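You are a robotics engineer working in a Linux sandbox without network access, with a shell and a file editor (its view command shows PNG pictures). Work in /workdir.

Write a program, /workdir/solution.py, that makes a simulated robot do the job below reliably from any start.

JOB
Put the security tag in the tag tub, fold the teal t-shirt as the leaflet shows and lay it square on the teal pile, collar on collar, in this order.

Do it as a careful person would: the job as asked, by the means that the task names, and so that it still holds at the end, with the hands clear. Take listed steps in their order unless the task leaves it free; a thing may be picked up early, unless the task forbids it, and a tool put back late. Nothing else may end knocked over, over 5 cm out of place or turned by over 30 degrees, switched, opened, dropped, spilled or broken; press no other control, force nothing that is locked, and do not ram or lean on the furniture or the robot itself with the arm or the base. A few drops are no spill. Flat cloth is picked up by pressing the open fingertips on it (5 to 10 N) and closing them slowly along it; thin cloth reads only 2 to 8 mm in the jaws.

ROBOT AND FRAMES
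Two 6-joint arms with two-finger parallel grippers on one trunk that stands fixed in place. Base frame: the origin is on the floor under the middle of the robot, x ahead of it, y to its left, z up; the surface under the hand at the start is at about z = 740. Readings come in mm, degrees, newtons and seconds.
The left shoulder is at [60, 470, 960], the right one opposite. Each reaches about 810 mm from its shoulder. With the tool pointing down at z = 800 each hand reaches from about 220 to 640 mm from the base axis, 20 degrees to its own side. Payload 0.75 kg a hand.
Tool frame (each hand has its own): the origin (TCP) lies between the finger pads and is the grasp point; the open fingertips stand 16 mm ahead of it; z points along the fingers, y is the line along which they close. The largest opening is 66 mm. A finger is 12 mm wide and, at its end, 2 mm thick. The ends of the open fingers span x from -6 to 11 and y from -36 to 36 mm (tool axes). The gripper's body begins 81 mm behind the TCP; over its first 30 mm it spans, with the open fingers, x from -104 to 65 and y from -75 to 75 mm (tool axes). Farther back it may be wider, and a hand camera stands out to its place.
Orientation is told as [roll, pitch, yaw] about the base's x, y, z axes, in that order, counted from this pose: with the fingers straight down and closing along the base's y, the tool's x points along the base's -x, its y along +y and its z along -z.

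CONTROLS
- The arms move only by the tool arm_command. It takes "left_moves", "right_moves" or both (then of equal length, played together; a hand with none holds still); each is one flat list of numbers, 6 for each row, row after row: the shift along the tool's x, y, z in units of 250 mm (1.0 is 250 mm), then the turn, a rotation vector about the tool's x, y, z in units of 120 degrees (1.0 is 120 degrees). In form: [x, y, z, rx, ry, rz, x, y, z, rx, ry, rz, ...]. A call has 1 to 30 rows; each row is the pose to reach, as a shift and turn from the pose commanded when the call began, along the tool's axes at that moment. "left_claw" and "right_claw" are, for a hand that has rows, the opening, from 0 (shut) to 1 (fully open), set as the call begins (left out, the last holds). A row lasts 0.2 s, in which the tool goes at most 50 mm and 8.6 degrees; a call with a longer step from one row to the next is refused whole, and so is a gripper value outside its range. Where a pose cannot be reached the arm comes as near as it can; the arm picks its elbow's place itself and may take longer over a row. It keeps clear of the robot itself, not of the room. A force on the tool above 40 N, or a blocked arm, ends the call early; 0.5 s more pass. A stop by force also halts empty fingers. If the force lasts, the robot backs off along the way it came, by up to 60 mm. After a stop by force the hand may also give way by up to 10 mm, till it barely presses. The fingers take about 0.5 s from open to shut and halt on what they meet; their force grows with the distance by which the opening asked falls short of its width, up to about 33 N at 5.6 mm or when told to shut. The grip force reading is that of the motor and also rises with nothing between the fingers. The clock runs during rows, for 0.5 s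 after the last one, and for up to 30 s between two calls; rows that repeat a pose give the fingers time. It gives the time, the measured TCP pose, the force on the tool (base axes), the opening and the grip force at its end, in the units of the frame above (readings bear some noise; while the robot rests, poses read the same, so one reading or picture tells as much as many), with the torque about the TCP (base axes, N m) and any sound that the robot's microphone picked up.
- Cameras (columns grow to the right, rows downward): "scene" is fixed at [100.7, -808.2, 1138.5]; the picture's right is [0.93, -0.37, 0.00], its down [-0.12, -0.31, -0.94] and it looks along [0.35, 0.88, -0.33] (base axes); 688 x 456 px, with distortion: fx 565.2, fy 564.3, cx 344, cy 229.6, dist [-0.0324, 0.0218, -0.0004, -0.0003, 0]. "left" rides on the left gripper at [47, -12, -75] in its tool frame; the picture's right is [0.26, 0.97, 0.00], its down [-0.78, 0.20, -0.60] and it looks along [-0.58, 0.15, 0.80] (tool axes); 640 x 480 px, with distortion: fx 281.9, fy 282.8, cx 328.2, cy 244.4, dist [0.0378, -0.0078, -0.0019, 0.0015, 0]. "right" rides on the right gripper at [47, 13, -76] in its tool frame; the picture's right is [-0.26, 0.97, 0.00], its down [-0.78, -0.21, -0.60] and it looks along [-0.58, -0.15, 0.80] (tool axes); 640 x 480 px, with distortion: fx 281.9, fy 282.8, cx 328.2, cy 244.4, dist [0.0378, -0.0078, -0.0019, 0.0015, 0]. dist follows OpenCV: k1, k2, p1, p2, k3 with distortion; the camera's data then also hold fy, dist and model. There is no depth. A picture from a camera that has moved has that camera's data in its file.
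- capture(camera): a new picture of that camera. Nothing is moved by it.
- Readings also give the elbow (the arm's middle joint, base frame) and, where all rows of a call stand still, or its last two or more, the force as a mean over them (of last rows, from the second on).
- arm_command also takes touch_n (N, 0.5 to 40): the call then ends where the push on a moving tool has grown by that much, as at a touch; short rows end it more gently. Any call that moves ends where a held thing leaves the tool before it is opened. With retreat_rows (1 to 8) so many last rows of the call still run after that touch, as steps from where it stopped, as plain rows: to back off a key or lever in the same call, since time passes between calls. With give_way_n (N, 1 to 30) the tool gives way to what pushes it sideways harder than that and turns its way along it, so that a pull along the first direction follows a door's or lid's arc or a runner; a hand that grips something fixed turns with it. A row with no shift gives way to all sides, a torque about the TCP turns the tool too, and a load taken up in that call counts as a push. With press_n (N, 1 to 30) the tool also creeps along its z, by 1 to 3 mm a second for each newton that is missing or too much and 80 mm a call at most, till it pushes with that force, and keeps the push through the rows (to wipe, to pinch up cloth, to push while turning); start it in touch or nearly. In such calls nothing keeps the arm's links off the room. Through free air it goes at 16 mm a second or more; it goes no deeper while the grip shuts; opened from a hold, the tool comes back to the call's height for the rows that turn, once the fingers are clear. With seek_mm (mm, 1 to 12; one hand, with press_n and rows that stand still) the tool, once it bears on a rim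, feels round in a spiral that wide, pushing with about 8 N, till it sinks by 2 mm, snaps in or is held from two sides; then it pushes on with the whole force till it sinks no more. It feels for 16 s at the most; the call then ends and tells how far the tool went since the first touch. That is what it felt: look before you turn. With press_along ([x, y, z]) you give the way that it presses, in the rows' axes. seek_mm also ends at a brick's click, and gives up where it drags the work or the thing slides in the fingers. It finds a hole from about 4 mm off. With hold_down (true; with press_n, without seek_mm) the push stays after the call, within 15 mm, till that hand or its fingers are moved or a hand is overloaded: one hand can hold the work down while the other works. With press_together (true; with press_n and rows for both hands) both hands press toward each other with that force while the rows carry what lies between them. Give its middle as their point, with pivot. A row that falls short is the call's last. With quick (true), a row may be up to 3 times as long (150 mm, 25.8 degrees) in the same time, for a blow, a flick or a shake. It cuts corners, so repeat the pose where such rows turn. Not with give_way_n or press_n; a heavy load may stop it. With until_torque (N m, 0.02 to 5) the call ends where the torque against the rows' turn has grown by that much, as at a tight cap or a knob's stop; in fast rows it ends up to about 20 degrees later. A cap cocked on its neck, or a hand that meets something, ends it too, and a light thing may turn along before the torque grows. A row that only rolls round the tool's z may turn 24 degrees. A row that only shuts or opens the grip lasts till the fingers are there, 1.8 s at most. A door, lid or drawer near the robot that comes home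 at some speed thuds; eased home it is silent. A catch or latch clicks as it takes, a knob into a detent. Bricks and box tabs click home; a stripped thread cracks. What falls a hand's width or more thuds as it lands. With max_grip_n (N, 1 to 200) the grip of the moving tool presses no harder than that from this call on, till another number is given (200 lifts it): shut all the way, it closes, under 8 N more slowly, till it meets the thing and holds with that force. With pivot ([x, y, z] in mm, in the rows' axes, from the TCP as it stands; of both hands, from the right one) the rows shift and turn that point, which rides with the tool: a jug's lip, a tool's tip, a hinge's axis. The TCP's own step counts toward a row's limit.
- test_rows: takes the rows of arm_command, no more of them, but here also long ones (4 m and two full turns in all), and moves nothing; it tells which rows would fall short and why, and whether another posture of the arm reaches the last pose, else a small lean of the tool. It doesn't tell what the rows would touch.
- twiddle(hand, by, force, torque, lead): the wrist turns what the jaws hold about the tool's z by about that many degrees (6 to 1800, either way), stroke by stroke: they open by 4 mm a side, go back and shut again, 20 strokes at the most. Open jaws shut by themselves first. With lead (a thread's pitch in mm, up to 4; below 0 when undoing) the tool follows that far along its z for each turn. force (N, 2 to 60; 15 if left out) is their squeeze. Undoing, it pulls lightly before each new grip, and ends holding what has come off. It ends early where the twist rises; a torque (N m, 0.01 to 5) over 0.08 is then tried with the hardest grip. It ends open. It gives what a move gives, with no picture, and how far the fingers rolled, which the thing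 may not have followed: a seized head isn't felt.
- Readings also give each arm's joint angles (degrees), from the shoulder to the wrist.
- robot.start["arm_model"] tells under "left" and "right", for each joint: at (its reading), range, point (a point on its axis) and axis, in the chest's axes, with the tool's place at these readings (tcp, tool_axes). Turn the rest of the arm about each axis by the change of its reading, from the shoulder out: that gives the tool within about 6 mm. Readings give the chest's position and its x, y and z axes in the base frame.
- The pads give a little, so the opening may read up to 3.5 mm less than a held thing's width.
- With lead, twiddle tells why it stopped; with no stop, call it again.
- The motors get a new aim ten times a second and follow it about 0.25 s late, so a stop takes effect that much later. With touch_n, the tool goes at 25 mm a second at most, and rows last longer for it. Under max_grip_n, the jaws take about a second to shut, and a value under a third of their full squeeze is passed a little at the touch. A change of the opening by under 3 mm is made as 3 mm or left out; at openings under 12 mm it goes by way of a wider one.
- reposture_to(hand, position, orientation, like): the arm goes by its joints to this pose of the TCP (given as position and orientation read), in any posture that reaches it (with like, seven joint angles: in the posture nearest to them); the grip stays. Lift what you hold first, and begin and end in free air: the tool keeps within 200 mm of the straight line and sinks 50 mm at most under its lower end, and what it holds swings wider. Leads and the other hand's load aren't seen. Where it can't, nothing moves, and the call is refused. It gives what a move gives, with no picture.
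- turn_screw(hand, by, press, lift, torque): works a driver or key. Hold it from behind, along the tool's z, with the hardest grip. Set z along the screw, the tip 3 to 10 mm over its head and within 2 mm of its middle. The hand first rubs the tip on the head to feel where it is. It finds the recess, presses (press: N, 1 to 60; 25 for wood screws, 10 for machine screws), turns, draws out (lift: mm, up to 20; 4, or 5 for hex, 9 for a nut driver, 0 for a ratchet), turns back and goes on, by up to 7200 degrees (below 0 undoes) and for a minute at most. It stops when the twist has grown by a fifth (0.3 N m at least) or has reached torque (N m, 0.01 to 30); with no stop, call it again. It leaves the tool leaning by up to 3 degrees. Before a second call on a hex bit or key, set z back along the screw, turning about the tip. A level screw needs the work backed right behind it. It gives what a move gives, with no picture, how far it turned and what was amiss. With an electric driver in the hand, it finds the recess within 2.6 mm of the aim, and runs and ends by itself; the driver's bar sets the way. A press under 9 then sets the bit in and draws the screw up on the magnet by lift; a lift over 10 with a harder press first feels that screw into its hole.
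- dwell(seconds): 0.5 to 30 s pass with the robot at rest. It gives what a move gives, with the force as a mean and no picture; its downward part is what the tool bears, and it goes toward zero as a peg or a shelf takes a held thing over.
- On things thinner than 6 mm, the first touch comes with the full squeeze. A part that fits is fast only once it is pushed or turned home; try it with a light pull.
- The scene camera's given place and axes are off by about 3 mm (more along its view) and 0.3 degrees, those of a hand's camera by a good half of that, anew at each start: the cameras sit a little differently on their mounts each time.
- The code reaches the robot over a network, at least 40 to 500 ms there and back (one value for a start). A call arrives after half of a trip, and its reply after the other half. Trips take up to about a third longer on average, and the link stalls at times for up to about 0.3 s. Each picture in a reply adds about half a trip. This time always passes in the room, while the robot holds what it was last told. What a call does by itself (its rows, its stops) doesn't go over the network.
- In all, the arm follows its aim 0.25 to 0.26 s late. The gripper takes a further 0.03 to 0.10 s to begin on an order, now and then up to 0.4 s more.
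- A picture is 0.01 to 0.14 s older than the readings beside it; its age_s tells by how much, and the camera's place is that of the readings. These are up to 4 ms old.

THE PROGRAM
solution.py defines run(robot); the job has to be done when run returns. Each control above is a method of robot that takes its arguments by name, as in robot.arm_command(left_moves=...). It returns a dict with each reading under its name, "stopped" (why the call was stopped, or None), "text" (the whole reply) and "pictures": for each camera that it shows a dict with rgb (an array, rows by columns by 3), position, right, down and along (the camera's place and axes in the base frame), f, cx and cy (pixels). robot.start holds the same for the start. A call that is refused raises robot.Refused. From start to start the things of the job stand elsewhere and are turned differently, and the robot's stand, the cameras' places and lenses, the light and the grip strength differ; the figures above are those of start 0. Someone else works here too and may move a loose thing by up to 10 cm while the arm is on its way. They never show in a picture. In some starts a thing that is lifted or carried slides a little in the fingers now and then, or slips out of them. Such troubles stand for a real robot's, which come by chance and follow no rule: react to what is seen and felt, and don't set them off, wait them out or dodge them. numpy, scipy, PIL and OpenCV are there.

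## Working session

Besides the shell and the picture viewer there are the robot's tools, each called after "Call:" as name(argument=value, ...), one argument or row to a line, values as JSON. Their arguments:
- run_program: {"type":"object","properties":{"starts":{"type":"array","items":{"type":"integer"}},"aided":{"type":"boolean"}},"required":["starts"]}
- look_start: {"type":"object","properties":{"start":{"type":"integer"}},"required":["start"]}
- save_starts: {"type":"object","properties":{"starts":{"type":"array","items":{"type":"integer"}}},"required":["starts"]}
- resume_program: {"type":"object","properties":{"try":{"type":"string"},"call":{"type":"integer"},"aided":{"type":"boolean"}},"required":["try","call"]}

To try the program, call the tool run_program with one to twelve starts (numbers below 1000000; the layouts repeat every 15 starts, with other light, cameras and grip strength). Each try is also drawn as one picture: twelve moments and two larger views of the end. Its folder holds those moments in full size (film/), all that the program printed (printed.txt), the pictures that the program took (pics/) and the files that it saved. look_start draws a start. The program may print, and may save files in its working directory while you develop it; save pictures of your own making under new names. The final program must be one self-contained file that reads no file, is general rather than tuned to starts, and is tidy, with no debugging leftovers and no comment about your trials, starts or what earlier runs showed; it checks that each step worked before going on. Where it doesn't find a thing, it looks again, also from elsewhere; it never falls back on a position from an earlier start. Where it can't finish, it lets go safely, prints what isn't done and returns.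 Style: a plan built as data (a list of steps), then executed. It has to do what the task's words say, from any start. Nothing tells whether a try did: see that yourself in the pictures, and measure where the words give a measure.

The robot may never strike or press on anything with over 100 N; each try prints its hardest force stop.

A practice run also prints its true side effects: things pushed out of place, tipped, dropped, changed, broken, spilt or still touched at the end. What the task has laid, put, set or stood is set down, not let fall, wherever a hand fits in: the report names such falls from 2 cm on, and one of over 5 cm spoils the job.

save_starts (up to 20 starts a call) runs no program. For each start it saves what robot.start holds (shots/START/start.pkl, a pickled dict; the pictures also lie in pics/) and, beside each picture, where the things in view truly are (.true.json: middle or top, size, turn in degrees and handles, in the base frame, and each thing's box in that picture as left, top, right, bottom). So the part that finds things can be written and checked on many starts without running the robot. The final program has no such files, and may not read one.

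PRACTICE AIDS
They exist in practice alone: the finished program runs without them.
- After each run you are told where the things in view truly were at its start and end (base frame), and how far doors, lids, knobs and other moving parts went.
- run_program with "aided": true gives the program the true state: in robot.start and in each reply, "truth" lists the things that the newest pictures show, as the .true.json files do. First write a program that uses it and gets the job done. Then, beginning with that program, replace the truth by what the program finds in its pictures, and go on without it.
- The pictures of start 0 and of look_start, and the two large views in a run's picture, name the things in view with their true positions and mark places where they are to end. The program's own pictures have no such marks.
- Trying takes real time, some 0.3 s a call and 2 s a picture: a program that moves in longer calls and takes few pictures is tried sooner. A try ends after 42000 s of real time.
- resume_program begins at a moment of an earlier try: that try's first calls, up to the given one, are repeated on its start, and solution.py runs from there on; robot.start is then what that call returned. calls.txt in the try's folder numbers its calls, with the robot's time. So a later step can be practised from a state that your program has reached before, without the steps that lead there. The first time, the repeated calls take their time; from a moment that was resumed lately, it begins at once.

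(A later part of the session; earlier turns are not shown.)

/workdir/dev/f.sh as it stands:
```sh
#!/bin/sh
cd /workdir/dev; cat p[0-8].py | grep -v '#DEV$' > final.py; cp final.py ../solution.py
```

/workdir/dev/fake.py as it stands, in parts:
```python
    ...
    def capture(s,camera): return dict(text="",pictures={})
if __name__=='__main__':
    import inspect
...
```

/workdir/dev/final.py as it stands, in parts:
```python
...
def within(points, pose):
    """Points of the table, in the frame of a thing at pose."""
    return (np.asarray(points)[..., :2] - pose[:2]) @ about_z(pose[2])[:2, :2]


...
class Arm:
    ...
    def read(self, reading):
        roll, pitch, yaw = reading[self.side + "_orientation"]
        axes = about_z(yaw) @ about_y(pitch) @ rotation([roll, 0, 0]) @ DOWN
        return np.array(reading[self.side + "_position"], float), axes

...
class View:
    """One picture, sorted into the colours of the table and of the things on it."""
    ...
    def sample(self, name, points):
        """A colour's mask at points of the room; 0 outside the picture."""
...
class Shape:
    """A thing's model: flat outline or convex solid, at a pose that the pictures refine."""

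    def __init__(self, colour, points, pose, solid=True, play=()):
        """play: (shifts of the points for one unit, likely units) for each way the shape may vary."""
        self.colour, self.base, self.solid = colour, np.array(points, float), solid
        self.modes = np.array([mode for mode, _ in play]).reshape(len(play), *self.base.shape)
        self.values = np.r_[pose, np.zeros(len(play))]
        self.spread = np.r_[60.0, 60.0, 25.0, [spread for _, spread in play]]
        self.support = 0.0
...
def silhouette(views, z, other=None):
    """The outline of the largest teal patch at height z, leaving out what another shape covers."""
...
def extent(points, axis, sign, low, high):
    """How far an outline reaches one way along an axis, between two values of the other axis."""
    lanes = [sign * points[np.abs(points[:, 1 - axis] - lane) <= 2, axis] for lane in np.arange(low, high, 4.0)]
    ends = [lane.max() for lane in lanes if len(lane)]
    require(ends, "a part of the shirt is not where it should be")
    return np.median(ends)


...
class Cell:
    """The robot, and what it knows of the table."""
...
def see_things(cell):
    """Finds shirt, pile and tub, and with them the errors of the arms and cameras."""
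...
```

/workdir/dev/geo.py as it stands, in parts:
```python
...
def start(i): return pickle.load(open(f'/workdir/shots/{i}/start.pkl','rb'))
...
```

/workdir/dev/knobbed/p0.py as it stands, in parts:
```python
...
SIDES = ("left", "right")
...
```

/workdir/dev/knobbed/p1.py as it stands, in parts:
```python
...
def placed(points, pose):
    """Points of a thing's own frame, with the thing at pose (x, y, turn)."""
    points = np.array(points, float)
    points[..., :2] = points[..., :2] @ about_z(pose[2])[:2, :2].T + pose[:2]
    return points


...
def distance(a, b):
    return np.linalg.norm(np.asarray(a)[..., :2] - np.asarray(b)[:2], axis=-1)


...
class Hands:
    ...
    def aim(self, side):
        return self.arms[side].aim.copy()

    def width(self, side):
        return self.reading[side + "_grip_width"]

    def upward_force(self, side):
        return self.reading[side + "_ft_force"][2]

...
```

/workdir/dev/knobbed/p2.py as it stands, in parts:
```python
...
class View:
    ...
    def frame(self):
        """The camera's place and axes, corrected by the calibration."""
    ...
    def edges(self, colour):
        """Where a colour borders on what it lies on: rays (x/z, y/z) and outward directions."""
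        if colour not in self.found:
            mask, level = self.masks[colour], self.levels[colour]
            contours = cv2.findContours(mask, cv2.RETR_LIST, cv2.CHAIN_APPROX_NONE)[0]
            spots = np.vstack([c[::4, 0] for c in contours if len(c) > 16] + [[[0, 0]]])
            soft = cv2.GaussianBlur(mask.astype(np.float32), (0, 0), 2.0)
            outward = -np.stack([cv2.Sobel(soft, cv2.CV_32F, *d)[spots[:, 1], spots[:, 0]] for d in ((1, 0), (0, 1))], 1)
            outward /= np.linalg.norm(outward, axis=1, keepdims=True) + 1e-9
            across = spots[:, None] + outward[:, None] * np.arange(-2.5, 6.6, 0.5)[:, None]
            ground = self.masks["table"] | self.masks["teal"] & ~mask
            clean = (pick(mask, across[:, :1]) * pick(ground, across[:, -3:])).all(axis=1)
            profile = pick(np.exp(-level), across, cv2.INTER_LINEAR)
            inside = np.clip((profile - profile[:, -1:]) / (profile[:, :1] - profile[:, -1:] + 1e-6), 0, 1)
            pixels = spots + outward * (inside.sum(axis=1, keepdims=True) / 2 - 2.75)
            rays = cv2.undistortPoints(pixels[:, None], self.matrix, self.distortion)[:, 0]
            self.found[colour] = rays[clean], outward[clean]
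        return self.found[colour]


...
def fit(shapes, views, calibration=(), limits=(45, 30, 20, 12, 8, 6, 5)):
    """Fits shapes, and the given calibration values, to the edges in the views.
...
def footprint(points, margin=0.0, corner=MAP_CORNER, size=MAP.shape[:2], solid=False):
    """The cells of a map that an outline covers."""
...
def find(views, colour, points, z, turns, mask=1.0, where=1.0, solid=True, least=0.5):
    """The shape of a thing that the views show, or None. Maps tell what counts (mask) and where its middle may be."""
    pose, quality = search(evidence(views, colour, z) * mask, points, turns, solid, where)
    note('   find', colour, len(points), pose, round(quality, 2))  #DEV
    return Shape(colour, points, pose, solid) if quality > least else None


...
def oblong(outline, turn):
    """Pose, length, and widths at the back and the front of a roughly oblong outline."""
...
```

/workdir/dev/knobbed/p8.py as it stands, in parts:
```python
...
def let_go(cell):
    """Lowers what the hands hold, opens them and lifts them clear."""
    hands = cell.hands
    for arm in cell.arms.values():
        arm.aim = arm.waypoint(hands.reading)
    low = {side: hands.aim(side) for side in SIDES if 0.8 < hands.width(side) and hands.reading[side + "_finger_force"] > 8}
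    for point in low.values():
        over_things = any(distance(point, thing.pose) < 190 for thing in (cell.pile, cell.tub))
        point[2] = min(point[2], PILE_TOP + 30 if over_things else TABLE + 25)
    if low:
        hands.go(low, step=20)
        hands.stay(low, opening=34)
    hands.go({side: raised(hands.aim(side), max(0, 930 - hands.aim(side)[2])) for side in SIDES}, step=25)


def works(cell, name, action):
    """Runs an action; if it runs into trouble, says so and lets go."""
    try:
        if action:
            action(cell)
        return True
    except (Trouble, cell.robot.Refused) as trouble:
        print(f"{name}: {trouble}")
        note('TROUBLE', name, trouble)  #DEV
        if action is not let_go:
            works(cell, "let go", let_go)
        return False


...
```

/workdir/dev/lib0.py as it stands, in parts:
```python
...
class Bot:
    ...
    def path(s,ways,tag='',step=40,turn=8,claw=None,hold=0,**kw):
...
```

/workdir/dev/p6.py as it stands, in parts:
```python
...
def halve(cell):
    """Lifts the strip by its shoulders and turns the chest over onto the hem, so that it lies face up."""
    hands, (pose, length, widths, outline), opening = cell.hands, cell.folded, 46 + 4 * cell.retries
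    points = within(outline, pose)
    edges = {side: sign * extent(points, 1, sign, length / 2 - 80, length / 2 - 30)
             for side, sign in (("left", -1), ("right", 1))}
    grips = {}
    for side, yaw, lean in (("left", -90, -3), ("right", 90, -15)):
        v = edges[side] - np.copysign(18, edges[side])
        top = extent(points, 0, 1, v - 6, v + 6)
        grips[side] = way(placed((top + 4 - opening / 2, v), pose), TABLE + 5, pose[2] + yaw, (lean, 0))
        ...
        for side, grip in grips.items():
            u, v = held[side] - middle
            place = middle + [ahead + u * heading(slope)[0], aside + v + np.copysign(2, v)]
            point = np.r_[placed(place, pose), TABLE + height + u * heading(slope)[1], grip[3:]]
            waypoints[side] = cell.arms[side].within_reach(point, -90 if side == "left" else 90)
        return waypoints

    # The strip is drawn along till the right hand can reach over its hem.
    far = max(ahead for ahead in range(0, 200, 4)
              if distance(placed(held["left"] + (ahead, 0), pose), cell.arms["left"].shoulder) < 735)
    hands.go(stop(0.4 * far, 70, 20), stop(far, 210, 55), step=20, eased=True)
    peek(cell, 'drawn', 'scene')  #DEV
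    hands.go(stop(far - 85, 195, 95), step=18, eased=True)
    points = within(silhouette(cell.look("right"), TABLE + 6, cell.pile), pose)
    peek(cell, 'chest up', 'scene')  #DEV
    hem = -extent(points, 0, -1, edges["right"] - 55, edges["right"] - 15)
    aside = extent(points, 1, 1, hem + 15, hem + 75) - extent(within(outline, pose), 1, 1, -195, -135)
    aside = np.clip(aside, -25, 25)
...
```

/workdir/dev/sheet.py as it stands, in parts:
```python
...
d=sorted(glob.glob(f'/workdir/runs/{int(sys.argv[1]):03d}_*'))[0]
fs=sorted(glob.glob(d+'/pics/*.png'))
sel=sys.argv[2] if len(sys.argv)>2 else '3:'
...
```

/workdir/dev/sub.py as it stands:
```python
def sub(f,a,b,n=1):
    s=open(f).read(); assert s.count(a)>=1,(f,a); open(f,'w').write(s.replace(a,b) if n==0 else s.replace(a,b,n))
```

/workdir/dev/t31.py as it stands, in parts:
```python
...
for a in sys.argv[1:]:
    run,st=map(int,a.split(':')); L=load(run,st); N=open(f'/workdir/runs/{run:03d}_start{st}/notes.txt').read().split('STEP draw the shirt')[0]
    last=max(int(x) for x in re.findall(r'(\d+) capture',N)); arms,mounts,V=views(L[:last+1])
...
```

```bash
cd /workdir/dev && PYTHONPATH=. python3 - <<'E'
from sub import sub
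sub('p2.py',"""            outward = -np.stack([cv2.Sobel(soft, cv2.CV_32F, *d)[spots[:, 1], spots[:, 0]] for d in ((1, 0), (0, 1))], 1)
""","""            slope = np.dstack([cv2.Sobel(soft, cv2.CV_32F, 1, 0), cv2.Sobel(soft, cv2.CV_32F, 0, 1)])
            outward = -slope[spots[:, 1], spots[:, 0]]
""")
sub('p8.py','''    low = {side: hands.aim(side) for side in SIDES if 0.8 < hands.width(side) and hands.reading[side + "_finger_force"] > 8}''','''    low = {side: hands.aim(side) for side in SIDES if hands.holds(side)}''')
sub('p1.py','''    def upward_force(''','''    def holds(self, side):
        return self.width(side) > 0.8 and self.reading[side + "_finger_force"] > 8

    def upward_force(''')
sub('p6.py',"hands, (pose, length, widths, outline), opening","hands, (pose, length, _, outline), opening")
sub('p6.py','''    far = max(ahead for ahead in range(0, 200, 4)
              if distance(placed(held["left"] + (ahead, 0), pose), cell.arms["left"].shoulder) < 735)''','''    far = max((ahead for ahead in range(0, 200, 4)
               if distance(placed(held["left"] + (ahead, 0), pose), cell.arms["left"].shoulder) < 735), default=0)''')
sub('p8.py',"except (Trouble, cell.robot.Refused) as","except (Trouble, cell.robot.Refused, ValueError, cv2.error) as")
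E
./f.sh; head -c 1500 ../runs/038_start36/calls.txt; ls ../runs/038_start36/pics | head -12; cat ../runs/038_start36/pics/$(ls ../runs/038_start36/pics | grep right.json | sed -n 2p) | head -c 900; grep -o "gf=[0-9.]*" ../runs/03[568]*/notes.txt -h | cut -d= -f2 | awk '$1>2' | sort -n | head -3
```

```text
1 2.0 s arm_command
2 2.1 s capture
3 2.3 s capture
4 5.2 s arm_command
5 5.3 s capture
6 5.4 s capture
7 8.0 s arm_command
8 10.2 s arm_command
9 10.3 s capture
10 11.4 s arm_command
11 12.4 s arm_command
12 13.9 s arm_command
13 17.6 s arm_command
14 18.6 s arm_command
15 20.1 s arm_command
16 21.4 s arm_command
17 24.4 s arm_command
18 27.3 s arm_command
19 27.4 s capture
20 30.2 s arm_command
21 30.2 s capture
22 31.4 s arm_command
23 32.4 s arm_command
24 33.4 s arm_command
25 36.0 s arm_command
26 37.1 s arm_command
27 38.1 s arm_command
28 39.4 s arm_command
29 41.0 s arm_command
30 41.0 s capture
31 44.1 s arm_command
32 44.2 s capture
33 44.3 s capture
34 48.7 s arm_command
35 50.2 s arm_command
36 51.4 s arm_command
37 56.0 s arm_command
38 57.6 s arm_command
39 62.0 s arm_command
40 62.0 s capture
41 62.2 s capture
42 66.6 s arm_command
43 67.8 s arm_command
44 68.8 s arm_command
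45 70.0 s arm_command
46 76.5 s arm_command
47 80.4 s arm_command
48 82.0 s arm_command
49 87.0 s arm_command
50 87.1 s capture
51 87.2 s capture
52 87.3 s capture
53 88.4 s arm_command
54 88.5 s capture
55 88.7 s capture
56 88.8 s capture
57 89.7 s arm_command
58 89.8 s capture
59 90.0 s capture
60 90.1 s capture
61 94.0 s arm_command
62 95.0 s arm_command
63 97.8 s arm_command
64 101.1 s arm_command
65 101.1 s capture
66 101.3 s capture
67 101.5 s capture
68 103.7 s arm_command
69 105.2 s arm_command
70 106.4 s arm_command
71 107.2 s arm_command
72 108.8 s arm_command
73 111.0 s arm_comm000_left.json
000_left.png
000_right.json
000_right.png
000_scene.json
000_scene.png
002_left.json
002_left.png
003_right.json
003_right.png
006_left.json
006_left.png
{"position": [209.9, -249.6, 1205.9], "right": [0.2533, 0.9674, 0.0083], "down": [0.7762, -0.2084, 0.5949], "along": [0.5773, -0.1443, -0.8037], "f": 281.9, "cx": 328.2, "cy": 244.4, "fy": 282.8, "dist": [0.0378, -0.0078, -0.0019, 0.0015, 0], "model": "radial", "age_s": 0.127}2.1
2.1
2.1
```

Call:
run_program(
  starts=[105,106,107,108,109,110,111,112,113,114,117,119],
)

```text
start 105: the program ran to its end; ended at 341 s after 161 calls; force stops 0; side effects: none; picture: runs/040_start105/film.png
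truly, at the start (base frame, mm): security tag middle [411.0, 321.0, 751.0], turned -129.0 degrees; tag tub top [371.0, -289.0, 744.0], turned -61.0 degrees; teal t-shirt middle [501.0, 142.0, 744.0], its own corners (two of the hem, then the upper outer ends) [[294.0, 305.0, 745.0], [593.0, 162.0, 747.0], [618.0, -115.0, 743.0], [543.0, 382.0, 741.0]], the middle of its top edge [666.0, 147.0, 742.0], 75% lying open; tag tub middle [371.0, -289.0, 760.0], turned -61.0 degrees; folded teal t-shirt middle [610.0, -310.0, 792.0], turned -62.0 degrees; folded teal t-shirt middle [612.0, -308.0, 771.0], turned -61.0 degrees; folded teal t-shirt middle [611.0, -316.0, 750.0], turned -64.0 degrees
truly, at the end (base frame, mm): security tag middle [370.0, -289.0, 755.0], turned 163.0 degrees; tag tub top [371.0, -289.0, 744.0], turned -61.0 degrees; teal t-shirt middle [608.0, -312.0, 815.0], its own corners (two of the hem, then the upper outer ends) [[652.0, -251.0, 818.0], [693.0, -304.0, 811.0], [670.0, -342.0, 811.0], [686.0, -296.0, 824.0]], the middle of its top edge [715.0, -279.0, 804.0], 29% lying open; tag tub middle [371.0, -289.0, 760.0], turned -61.0 degrees; folded teal t-shirt middle [608.0, -308.0, 792.0], turned -64.0 degrees; folded teal t-shirt middle [613.0, -312.0, 771.0], turned -63.0 degrees; folded teal t-shirt middle [611.0, -314.0, 750.0], turned -65.0 degrees
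Done.

start 106: the program ran to its end; ended at 279 s after 151 calls; force stops 0; side effects: none; picture: runs/040_start106/film.png
truly, at the start (base frame, mm): security tag middle [270.0, 297.0, 751.0], turned 86.0 degrees; tag tub top [343.0, -331.0, 744.0], turned -99.0 degrees; teal t-shirt middle [430.0, 76.0, 744.0], its own corners (two of the hem, then the upper outer ends) [[225.0, 241.0, 746.0], [522.0, 95.0, 747.0], [544.0, -182.0, 743.0], [474.0, 316.0, 741.0]], the middle of its top edge [596.0, 79.0, 742.0], 75% lying open; tag tub middle [343.0, -331.0, 760.0], turned -99.0 degrees
truly, at the end (base frame, mm): security tag middle [342.0, -331.0, 755.0], turned -144.0 degrees; tag tub top [343.0, -331.0, 744.0], turned -99.0 degrees; teal t-shirt middle [562.0, -377.0, 816.0], its own corners (two of the hem, then the upper outer ends) [[613.0, -330.0, 811.0], [644.0, -405.0, 809.0], [618.0, -441.0, 819.0], [606.0, -411.0, 828.0]], the middle of its top edge [681.0, -353.0, 803.0], 28% lying open; folded teal t-shirt middle [567.0, -371.0, 792.0], turned -78.0 degrees; folded teal t-shirt middle [572.0, -364.0, 771.0], turned -76.0 degrees; tag tub middle [343.0, -331.0, 760.0], turned -99.0 degrees; folded teal t-shirt middle [568.0, -365.0, 750.0], turned -77.0 degrees
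Done.

start 107: the program ran to its end; ended at 336 s after 152 calls; force stops 0; side effects: none; picture: runs/040_start107/film.png
truly, at the start (base frame, mm): security tag middle [474.0, 412.0, 751.0], turned 11.0 degrees; tag tub top [327.0, -330.0, 744.0], turned -95.0 degrees; teal t-shirt middle [499.0, 60.0, 744.0], its own corners (two of the hem, then the upper outer ends) [[304.0, 239.0, 746.0], [592.0, 73.0, 747.0], [595.0, -205.0, 742.0], [559.0, 297.0, 741.0]], the middle of its top edge [664.0, 52.0, 742.0], 75% lying open; tag tub middle [327.0, -330.0, 760.0], turned -95.0 degrees; folded teal t-shirt middle [515.0, -421.0, 792.0], turned -88.0 degrees; folded teal t-shirt middle [522.0, -413.0, 771.0], turned -87.0 degrees
truly, at the end (base frame, mm): security tag middle [323.0, -333.0, 755.0], turned 40.0 degrees; tag tub top [327.0, -330.0, 744.0], turned -95.0 degrees; teal t-shirt middle [512.0, -427.0, 815.0], its own corners (two of the hem, then the upper outer ends) [[585.0, -379.0, 817.0], [587.0, -461.0, 810.0], [573.0, -472.0, 813.0], [562.0, -449.0, 828.0]], the middle of its top edge [622.0, -434.0, 804.0], 28% lying open; folded teal t-shirt middle [513.0, -419.0, 792.0], turned -91.0 degrees; folded teal t-shirt middle [520.0, -420.0, 771.0], turned -90.0 degrees; folded teal t-shirt middle [518.0, -422.0, 750.0], turned -91.0 degrees; tag tub middle [327.0, -330.0, 760.0], turned -95.0 degrees
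Done.

start 108: the program ran to its end; ended at 277 s after 160 calls; force stops 0; side effects: none; picture: runs/040_start108/film.png
truly, at the start (base frame, mm): security tag middle [327.0, 425.0, 751.0], turned 36.0 degrees; tag tub top [269.0, -329.0, 744.0], turned -92.0 degrees; teal t-shirt middle [442.0, 114.0, 744.0], its own corners (two of the hem, then the upper outer ends) [[229.0, 269.0, 746.0], [533.0, 138.0, 747.0], [569.0, -137.0, 743.0], [474.0, 356.0, 741.0]], the middle of its top edge [607.0, 126.0, 742.0], 75% lying open; tag tub middle [269.0, -329.0, 760.0], turned -92.0 degrees; folded teal t-shirt middle [500.0, -337.0, 792.0], turned -68.0 degrees; folded teal t-shirt middle [503.0, -334.0, 771.0], turned -67.0 degrees; folded teal t-shirt middle [501.0, -340.0, 750.0], turned -69.0 degrees
truly, at the end (base frame, mm): security tag middle [263.0, -332.0, 755.0], turned 47.0 degrees; tag tub top [269.0, -329.0, 744.0], turned -92.0 degrees; teal t-shirt middle [509.0, -340.0, 815.0], its own corners (two of the hem, then the upper outer ends) [[550.0, -302.0, 812.0], [596.0, -383.0, 817.0], [580.0, -374.0, 815.0], [566.0, -344.0, 826.0]], the middle of its top edge [621.0, -287.0, 802.0], 32% lying open; folded teal t-shirt middle [513.0, -335.0, 792.0], turned -71.0 degrees; folded teal t-shirt middle [515.0, -333.0, 771.0], turned -69.0 degrees; folded teal t-shirt middle [512.0, -334.0, 750.0], turned -71.0 degrees; tag tub middle [269.0, -329.0, 760.0], turned -92.0 degrees
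Done.

start 109: the program ran to its end; ended at 308 s after 158 calls; force stops 0; side effects: none; picture: runs/040_start109/film.png
truly, at the start (base frame, mm): security tag middle [334.0, 396.0, 751.0], turned -28.0 degrees; tag tub top [350.0, -366.0, 744.0], turned -91.0 degrees; teal t-shirt middle [464.0, 99.0, 744.0], its own corners (two of the hem, then the upper outer ends) [[240.0, 238.0, 746.0], [554.0, 129.0, 747.0], [609.0, -143.0, 743.0], [479.0, 343.0, 741.0]], the middle of its top edge [628.0, 122.0, 742.0], 75% lying open; tag tub middle [350.0, -366.0, 760.0], turned -91.0 degrees
truly, at the end (base frame, mm): security tag middle [346.0, -366.0, 755.0], turned 45.0 degrees; tag tub top [350.0, -366.0, 744.0], turned -91.0 degrees; teal t-shirt middle [557.0, -359.0, 814.0], its own corners (two of the hem, then the upper outer ends) [[622.0, -308.0, 810.0], [638.0, -394.0, 812.0], [593.0, -421.0, 816.0], [629.0, -364.0, 819.0]], the middle of its top edge [672.0, -340.0, 802.0], 30% lying open; folded teal t-shirt middle [556.0, -359.0, 792.0], turned -76.0 degrees; tag tub middle [350.0, -366.0, 760.0], turned -91.0 degrees; folded teal t-shirt middle [560.0, -352.0, 771.0], turned -74.0 degrees; folded teal t-shirt middle [556.0, -353.0, 750.0], turned -75.0 degrees
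Done.

start 110: the program ran to its end; ended at 292 s after 172 calls; force stops 0; side effects: none; picture: runs/040_start110/film.png
truly, at the start (base frame, mm): security tag middle [388.0, 349.0, 751.0], turned -172.0 degrees; tag tub top [242.0, -412.0, 744.0], turned -84.0 degrees; teal t-shirt middle [414.0, 80.0, 744.0], its own corners (two of the hem, then the upper outer ends) [[212.0, 250.0, 746.0], [506.0, 97.0, 747.0], [522.0, -181.0, 743.0], [463.0, 318.0, 741.0]], the middle of its top edge [579.0, 79.0, 742.0], 75% lying open; folded teal t-shirt middle [447.0, -402.0, 792.0], turned -76.0 degrees; folded teal t-shirt middle [452.0, -393.0, 771.0], turned -75.0 degrees; tag tub middle [242.0, -412.0, 760.0], turned -84.0 degrees; folded teal t-shirt middle [449.0, -399.0, 750.0], turned -77.0 degrees
truly, at the end (base frame, mm): security tag middle [246.0, -417.0, 755.0], turned 143.0 degrees; tag tub top [242.0, -412.0, 744.0], turned -84.0 degrees; teal t-shirt middle [444.0, -407.0, 816.0], its own corners (two of the hem, then the upper outer ends) [[513.0, -373.0, 812.0], [525.0, -432.0, 815.0], [514.0, -473.0, 814.0], [451.0, -428.0, 830.0]], the middle of its top edge [558.0, -377.0, 804.0], 28% lying open; folded teal t-shirt middle [459.0, -402.0, 792.0], turned -79.0 degrees; folded teal t-shirt middle [464.0, -395.0, 771.0], turned -77.0 degrees; folded teal t-shirt middle [460.0, -396.0, 750.0], turned -79.0 degrees; tag tub middle [242.0, -412.0, 760.0], turned -84.0 degrees
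put the security tag in the tub: a move ended early: stopped in row 6 (left hand): the held thing left the tool; the commanded pose is now the measured one
put the security tag in the tub: the tag is not in the tub
Done.

start 111: the program ran to its end; ended at 261 s after 154 calls; force stops 0; side effects: none; picture: runs/040_start111/film.png
truly, at the start (base frame, mm): security tag middle [329.0, 346.0, 751.0], turned -101.0 degrees; tag tub top [282.0, -323.0, 744.0], turned -103.0 degrees; teal t-shirt middle [478.0, 105.0, 744.0], its own corners (two of the hem, then the upper outer ends) [[244.0, 227.0, 746.0], [564.0, 141.0, 747.0], [640.0, -126.0, 743.0], [474.0, 349.0, 741.0]], the middle of its top edge [639.0, 140.0, 742.0], 75% lying open; tag tub middle [282.0, -323.0, 760.0], turned -103.0 degrees; folded teal t-shirt middle [491.0, -322.0, 792.0], turned -93.0 degrees; folded teal t-shirt middle [497.0, -319.0, 771.0], turned -92.0 degrees; folded teal t-shirt middle [491.0, -327.0, 750.0], turned -94.0 degrees
truly, at the end (base frame, mm): security tag middle [276.0, -324.0, 755.0], turned 32.0 degrees; tag tub top [282.0, -323.0, 744.0], turned -103.0 degrees; teal t-shirt middle [487.0, -330.0, 816.0], its own corners (two of the hem, then the upper outer ends) [[551.0, -310.0, 811.0], [545.0, -366.0, 810.0], [522.0, -394.0, 812.0], [519.0, -366.0, 829.0]], the middle of its top edge [606.0, -350.0, 802.0], 29% lying open; folded teal t-shirt middle [495.0, -326.0, 792.0], turned -96.0 degrees; folded teal t-shirt middle [499.0, -327.0, 771.0], turned -95.0 degrees; folded teal t-shirt middle [495.0, -328.0, 750.0], turned -95.0 degrees; tag tub middle [282.0, -323.0, 760.0], turned -103.0 degrees
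Done.

start 112: the program ran to its end; ended at 311 s after 165 calls; force stops 0; side effects: none; picture: runs/040_start112/film.png
truly, at the start (base frame, mm): security tag middle [335.0, 352.0, 751.0], turned 105.0 degrees; tag tub top [326.0, -330.0, 744.0], turned -89.0 degrees; teal t-shirt middle [489.0, 132.0, 744.0], its own corners (two of the hem, then the upper outer ends) [[277.0, 289.0, 746.0], [581.0, 155.0, 747.0], [613.0, -121.0, 742.0], [524.0, 374.0, 741.0]], the middle of its top edge [654.0, 142.0, 742.0], 75% lying open; tag tub middle [326.0, -330.0, 760.0], turned -89.0 degrees
truly, at the end (base frame, mm): security tag middle [322.0, -333.0, 755.0], turned 136.0 degrees; tag tub top [326.0, -330.0, 744.0], turned -89.0 degrees; teal t-shirt middle [549.0, -331.0, 816.0], its own corners (two of the hem, then the upper outer ends) [[621.0, -349.0, 820.0], [614.0, -402.0, 811.0], [563.0, -399.0, 812.0], [541.0, -379.0, 823.0]], the middle of its top edge [660.0, -369.0, 804.0], 27% lying open; folded teal t-shirt middle [559.0, -329.0, 792.0], turned -107.0 degrees; tag tub middle [326.0, -330.0, 760.0], turned -89.0 degrees; folded teal t-shirt middle [564.0, -332.0, 771.0], turned -106.0 degrees; folded teal t-shirt middle [560.0, -328.0, 750.0], turned -103.0 degrees
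Done.

start 113: the program ran to its end; ended at 292 s after 159 calls; force stops 0; side effects: none; picture: runs/040_start113/film.png
truly, at the start (base frame, mm): security tag middle [323.0, 376.0, 751.0], turned -35.0 degrees; tag tub top [300.0, -336.0, 744.0], turned -99.0 degrees; teal t-shirt middle [462.0, 107.0, 744.0], its own corners (two of the hem, then the upper outer ends) [[244.0, 255.0, 745.0], [553.0, 133.0, 747.0], [597.0, -142.0, 743.0], [487.0, 349.0, 741.0]], the middle of its top edge [627.0, 123.0, 742.0], 75% lying open; tag tub middle [300.0, -336.0, 760.0], turned -99.0 degrees; folded teal t-shirt middle [545.0, -309.0, 792.0], turned -88.0 degrees; folded teal t-shirt middle [552.0, -302.0, 771.0], turned -87.0 degrees; folded teal t-shirt middle [546.0, -310.0, 750.0], turned -90.0 degrees
truly, at the end (base frame, mm): security tag middle [294.0, -342.0, 755.0], turned 35.0 degrees; tag tub top [300.0, -336.0, 744.0], turned -99.0 degrees; teal t-shirt middle [531.0, -316.0, 816.0], its own corners (two of the hem, then the upper outer ends) [[586.0, -311.0, 816.0], [598.0, -378.0, 813.0], [577.0, -371.0, 812.0], [554.0, -349.0, 824.0]], the middle of its top edge [655.0, -314.0, 803.0], 31% lying open; folded teal t-shirt middle [540.0, -315.0, 792.0], turned -93.0 degrees; tag tub middle [300.0, -336.0, 760.0], turned -99.0 degrees; folded teal t-shirt middle [545.0, -315.0, 771.0], turned -92.0 degrees; folded teal t-shirt middle [542.0, -316.0, 750.0], turned -92.0 degrees
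Done.

start 114: the program ran to its end; ended at 319 s after 160 calls; force stops 0; side effects: none; picture: runs/040_start114/film.png
truly, at the start (base frame, mm): security tag middle [346.0, 301.0, 751.0], turned -79.0 degrees; tag tub top [260.0, -351.0, 744.0], turned -85.0 degrees; teal t-shirt middle [431.0, 35.0, 744.0], its own corners (two of the hem, then the upper outer ends) [[229.0, 204.0, 746.0], [524.0, 52.0, 747.0], [540.0, -226.0, 743.0], [481.0, 274.0, 741.0]], the middle of its top edge [597.0, 34.0, 742.0], 75% lying open; tag tub middle [260.0, -351.0, 760.0], turned -85.0 degrees; folded teal t-shirt middle [468.0, -371.0, 792.0], turned -71.0 degrees; folded teal t-shirt middle [472.0, -365.0, 771.0], turned -70.0 degrees; folded teal t-shirt middle [469.0, -371.0, 750.0], turned -73.0 degrees; folding leaflet middle [708.0, 44.0, 873.0], turned -89.0 degrees
truly, at the end (base frame, mm): security tag middle [258.0, -348.0, 755.0], turned -41.0 degrees; tag tub top [260.0, -351.0, 744.0], turned -85.0 degrees; teal t-shirt middle [470.0, -369.0, 815.0], its own corners (two of the hem, then the upper outer ends) [[522.0, -346.0, 817.0], [549.0, -391.0, 811.0], [561.0, -418.0, 816.0], [510.0, -368.0, 810.0]], the middle of its top edge [584.0, -331.0, 804.0], 31% lying open; folded teal t-shirt middle [477.0, -361.0, 792.0], turned -74.0 degrees; folded teal t-shirt middle [481.0, -357.0, 771.0], turned -72.0 degrees; folded teal t-shirt middle [478.0, -357.0, 750.0], turned -74.0 degrees; tag tub middle [260.0, -351.0, 760.0], turned -85.0 degrees; folding leaflet middle [708.0, 44.0, 873.0], turned -89.0 degrees
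Done.

start 117: the program ran to its end; ended at 284 s after 163 calls; force stops 0; side effects: none; picture: runs/040_start117/film.png
truly, at the start (base frame, mm): security tag middle [410.0, 323.0, 751.0], turned 26.0 degrees; tag tub top [264.0, -344.0, 744.0], turned -95.0 degrees; teal t-shirt middle [431.0, 1.0, 744.0], its own corners (two of the hem, then the upper outer ends) [[221.0, 161.0, 745.0], [522.0, 22.0, 747.0], [551.0, -254.0, 743.0], [469.0, 242.0, 741.0]], the middle of its top edge [596.0, 8.0, 742.0], 75% lying open; tag tub middle [264.0, -344.0, 760.0], turned -95.0 degrees
truly, at the end (base frame, mm): security tag middle [262.0, -348.0, 755.0], turned 41.0 degrees; tag tub top [264.0, -344.0, 744.0], turned -95.0 degrees; teal t-shirt middle [488.0, -486.0, 815.0], its own corners (two of the hem, then the upper outer ends) [[548.0, -458.0, 813.0], [576.0, -532.0, 809.0], [546.0, -523.0, 812.0], [550.0, -495.0, 823.0]], the middle of its top edge [598.0, -449.0, 804.0], 31% lying open; folded teal t-shirt middle [492.0, -482.0, 792.0], turned -77.0 degrees; folded teal t-shirt middle [496.0, -475.0, 771.0], turned -75.0 degrees; folded teal t-shirt middle [492.0, -474.0, 750.0], turned -77.0 degrees
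Done.

start 119: the program ran to its end; ended at 277 s after 152 calls; force stops 0; side effects: none; picture: runs/040_start119/film.png
truly, at the start (base frame, mm): security tag middle [354.0, 405.0, 751.0], turned -120.0 degrees; tag tub top [256.0, -289.0, 744.0], turned -67.0 degrees; teal t-shirt middle [443.0, 178.0, 744.0], its own corners (two of the hem, then the upper outer ends) [[223.0, 324.0, 746.0], [533.0, 205.0, 747.0], [580.0, -69.0, 743.0], [465.0, 421.0, 741.0]], the middle of its top edge [608.0, 196.0, 742.0], 75% lying open; tag tub middle [256.0, -289.0, 760.0], turned -67.0 degrees; folded teal t-shirt middle [476.0, -328.0, 792.0], turned -97.0 degrees; folded teal t-shirt middle [482.0, -329.0, 771.0], turned -96.0 degrees; folded teal t-shirt middle [475.0, -337.0, 750.0], turned -99.0 degrees; folding leaflet middle [742.0, 158.0, 873.0], turned -97.0 degrees
truly, at the end (base frame, mm): security tag middle [249.0, -287.0, 755.0], turned -24.0 degrees; tag tub top [256.0, -289.0, 744.0], turned -67.0 degrees; teal t-shirt middle [467.0, -333.0, 815.0], its own corners (two of the hem, then the upper outer ends) [[535.0, -322.0, 815.0], [521.0, -388.0, 822.0], [498.0, -393.0, 814.0], [512.0, -370.0, 829.0]], the middle of its top edge [581.0, -362.0, 803.0], 29% lying open; folded teal t-shirt middle [470.0, -332.0, 792.0], turned -100.0 degrees; folded teal t-shirt middle [475.0, -337.0, 771.0], turned -99.0 degrees; folded teal t-shirt middle [471.0, -338.0, 750.0], turned -100.0 degrees; tag tub middle [256.0, -289.0, 760.0], turned -67.0 degrees; folding leaflet middle [742.0, 158.0, 873.0], turned -97.0 degrees
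Done.
```

```bash
cd /workdir/dev && cat > m1.py <<'E'
"""m1.py RUN START:x,y,turned ... : end state of a final-build try, in the true frame of the pile's top packet"""
import sys,glob,json,os,types,numpy as np,cv2
import final as S
np.set_printoptions(precision=0,suppress=True,linewidth=200)
M={'left':([47,-12,-75],[[.26,.97,0],[-.78,.2,-.6],[-.58,.15,.8]]),'right':([47,13,-76],[[-.26,.97,0],[-.78,-.21,-.6],[-.58,-.15,.8]])}
def reading(c,p):
    u,_,vt=np.linalg.svd(np.array([p['right'],p['down'],p['along']]).T@np.array(M[c][1])); A=u@vt; R=A@S.DOWN
    return {c+'_position':np.array(p['position'])-A@M[c][0],c+'_orientation':np.degrees([np.arctan2(R[2,1],R[2,2]),-np.arcsin(R[2,0]),np.arctan2(R[1,0],R[0,0])])}
def pics(d):
    for f in sorted(glob.glob(d+'/pics/*.png')):
        n,c=os.path.basename(f)[:-4].split('_')[:2]; p=json.load(open(f[:-4]+'.json')); p['rgb']=cv2.imread(f)[:,:,::-1].copy(); yield int(n),c,p
def load(run,st):
    P=list(pics(f'/workdir/runs/{run:03d}_start{st}')); start={'pictures':{}}
    for n,c,p in P[:3]:
        if c in M: start.update(reading(c,p))
    cell=S.Cell(types.SimpleNamespace(start=start))
    def view(n,c,p):
        v=S.View(p,cell.mounts[c],cell.arms.get(c),reading(c,p) if c in M else None); v.masks['rgb']=p['rgb'][:,:,::-1].copy(); v.n=n; v.cam=c; return v
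    cell.overview=[view(*q) for q in P[:7]]; S.see_things(cell)
    return cell,P,view
def grid(ims,cols):
    while len(ims)%cols: ims.append(ims[0]*0)
    cv2.imwrite('z.png',np.vstack([np.hstack(ims[i:i+cols]) for i in range(0,len(ims),cols)]))
if __name__=='__main__':
  ims=[]
  for a in sys.argv[2:]:
    st,pose=a.split(':'); pose=np.array(pose.split(','),float)+[0,0,90]; cell,P,view=load(int(sys.argv[1]),st)
    V=[view(*q) for q in P[-4:] if q[1]=='right']; pts=S.within(S.silhouette(V,813),pose)
    e=[S.extent(pts,0,1,-75,75),S.extent(pts,0,-1,-70,70),S.extent(pts,1,1,-80,80),S.extent(pts,1,-1,-80,80)]
    print(st,'LxW',np.ptp(pts,axis=0),'median edges off the pile f/b/l/r',np.array(e)-[114.5,114.5,94.5,94.5],'most out',np.r_[pts[:,0].max(),-pts[:,0].min(),pts[:,1].max(),-pts[:,1].min()]-[114.5,114.5,94.5,94.5],'pile moved',round(S.distance(pose,cell.pile.pose)),round(pose[2]-cell.pile.pose[2]))
    X,Y=np.meshgrid(np.arange(145,-135,-1.),np.arange(135,-135,-1.),indexing='ij'); v=min(V,key=lambda v:S.distance(v.position,pose))
    im=np.ascontiguousarray(v.sample('rgb',S.placed(np.dstack([X,Y,np.full_like(X,815)]),pose)).astype(np.uint8))
    cv2.rectangle(im,(135-94,145-114),(135+94,145+114),(0,0,255),1); cv2.rectangle(im,(135-109,145-129),(135+109,145+129),(0,200,255),1)
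    cv2.putText(im,st,(4,16),0,0.55,(0,0,255),2); ims.append(im)
  grid(ims,4)
E
python3 m1.py 40 105:608,-308,-64 106:567,-371,-78 107:513,-419,-91 108:513,-335,-71 109:556,-359,-76 110:459,-402,-79 111:495,-326,-96 112:559,-329,-107 113:540,-315,-93 114:477,-361,-74 117:492,-482,-77 119:470,-332,-100
```

```text
105 LxW [260. 196.] median edges off the pile f/b/l/r [-10.  25.  -4.   3.] most out [ 3. 28. -1.  8.] pile moved 1 -2
106 LxW [258. 193.] median edges off the pile f/b/l/r [-9. 20. -2. -0.] most out [ 7. 22.  1.  3.] pile moved 3 -3
107 LxW [250. 202.] median edges off the pile f/b/l/r [-14.   8.  -5.  11.] most out [ 4. 17. -2. 15.] pile moved 3 -3
108 LxW [252. 207.] median edges off the pile f/b/l/r [-10.  18.   4.   7.] most out [ 2. 21.  7. 11.] pile moved 17 -3
109 LxW [258. 197.] median edges off the pile f/b/l/r [-9. 22.  6. -3.] most out [ 1. 27.  8.  1.] pile moved 5 -4
110 LxW [238. 198.] median edges off the pile f/b/l/r [-16.  10.  -0.   2.] most out [-4. 13.  5.  3.] pile moved 14 -3
111 LxW [252. 194.] median edges off the pile f/b/l/r [-8.  4. -2.  0.] most out [ 4. 19.  0.  5.] pile moved 8 -3
112 LxW [238. 195.] median edges off the pile f/b/l/r [-15.  11.  -8.   5.] most out [-5. 13. -4. 10.] pile moved 11 1
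113 LxW [254. 200.] median edges off the pile f/b/l/r [-12.  14.   1.   6.] most out [-4. 29.  3.  8.] pile moved 5 -4
114 LxW [242. 204.] median edges off the pile f/b/l/r [-7.  8.  2.  5.] most out [ 2. 11.  8.  8.] pile moved 14 -3
117 LxW [245. 211.] median edges off the pile f/b/l/r [-8.  9.  4. 12.] most out [ 4. 12.  8. 14.] pile moved 9 -2
119 LxW [247. 200.] median edges off the pile f/b/l/r [-7.  1. -0.  0.] most out [ 5. 12.  3.  8.] pile moved 8 -2
```

View /workdir/dev/z.png

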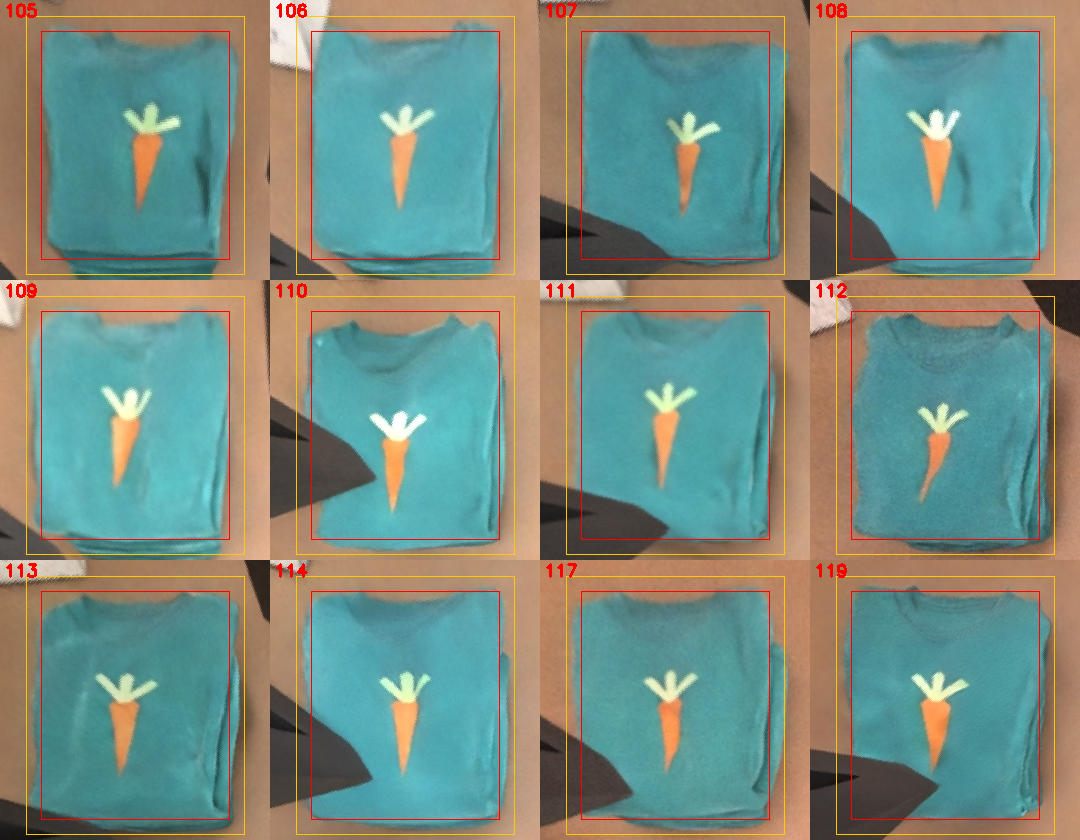

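```bash
cd /workdir/dev && cat > m2.py <<'E'
"""m2.py RUN STARTS : the last straight-down picture of the laid shirt, and the scene camera's last picture"""
from m1 import *
ims=[]
for st in sys.argv[2:]:
    cell,P,view=load(int(sys.argv[1]),st)
    scenes=[i for i,q in enumerate(P) if q[1]=='scene']
    k=max(i for i in range(len(P)-1) if P[i][1]=='right' and P[i+1][1]=='left'); j=max(i for i in scenes if i<k)
    V=[view(*q) for q in P[j-2:j+1]]; pile=S.find(V,'teal',S.PILE,790,range(-48,61,6),S.footprint([(460,-110)]*2,170),least=0.2); S.fit([pile],V,limits=(30,20,12,8,5)); pose=pile.pose
    v=view(*P[k]); o=S.silhouette([v],815); pts=S.within(o,pose); p,L,W=S.oblong(o,pose[2])
    print(st,'pats',k-j-1,'LxW',np.ptp(pts,axis=0),'W back/front',W,'turn',round(p[2]-pose[2],1),'most out f/b/l/r',np.r_[pts[:,0].max(),-pts[:,0].min(),pts[:,1].max(),-pts[:,1].min()]-[114.5,114.5,94.5,94.5])
    X,Y=np.meshgrid(np.arange(140,-130,-1.),np.arange(120,-120,-1.),indexing='ij')
    im=np.ascontiguousarray(v.sample('rgb',S.placed(np.dstack([X,Y,np.full_like(X,815)]),pose)).astype(np.uint8))
    cv2.rectangle(im,(120-94,140-114),(120+94,140+114),(0,0,255),1); cv2.rectangle(im,(120-109,140-129),(120+109,140+129),(0,200,255),1); cv2.putText(im,st,(4,16),0,0.55,(0,0,255),2)
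    s=view(*P[scenes[-1]]); pos,ax=s.frame(); c=(np.r_[cell.pile.pose[:2],790]-pos)@ax; u=s.matrix@c/c[2]; r=165*s.matrix[0,0]/c[2]
    side=cv2.warpAffine(s.masks['rgb'],np.array([[r/140,0,u[0]-r],[0,r/140,u[1]-r*135/140]]),(280,270),flags=cv2.WARP_INVERSE_MAP|cv2.INTER_CUBIC)
    ims.append(np.hstack([im,side]))
grid(ims,3)
E
python3 m2.py 40 105 106 107 108 109 110 111 112 113 114 117 119
```

```text
105 pats 1 LxW [234. 193.] W back/front [170. 191.] turn -0.8 most out f/b/l/r [1. 4. 2. 2.]
106 pats 0 LxW [238. 188.] W back/front [172. 185.] turn -1.8 most out f/b/l/r [ 6.  4. -5.  4.]
107 pats 1 LxW [229. 195.] W back/front [181. 193.] turn -2.0 most out f/b/l/r [-1.  1. -1.  7.]
108 pats 1 LxW [235. 199.] W back/front [192. 191.] turn 0.0 most out f/b/l/r [3. 3. 3. 7.]
109 pats 1 LxW [239. 194.] W back/front [180. 190.] turn -2.9 most out f/b/l/r [6. 3. 1. 3.]
110 pats 0 LxW [228. 192.] W back/front [176. 188.] turn 3.0 most out f/b/l/r [-5.  4.  4. -1.]
111 pats 0 LxW [237. 191.] W back/front [176. 186.] turn -1.9 most out f/b/l/r [ 5.  4. -4.  6.]
112 pats 0 LxW [231. 189.] W back/front [166. 185.] turn -2.0 most out f/b/l/r [-3.  5. -3.  4.]
113 pats 0 LxW [233. 198.] W back/front [184. 196.] turn -0.5 most out f/b/l/r [-1.  4.  4.  5.]
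114 pats 1 LxW [231. 197.] W back/front [187. 193.] turn 0.5 most out f/b/l/r [-1.  4.  4.  4.]
117 pats 1 LxW [233. 205.] W back/front [189. 201.] turn 1.1 most out f/b/l/r [2. 2. 6. 9.]
119 pats 1 LxW [235. 192.] W back/front [169. 188.] turn -2.9 most out f/b/l/r [ 5.  1. -2.  4.]
```

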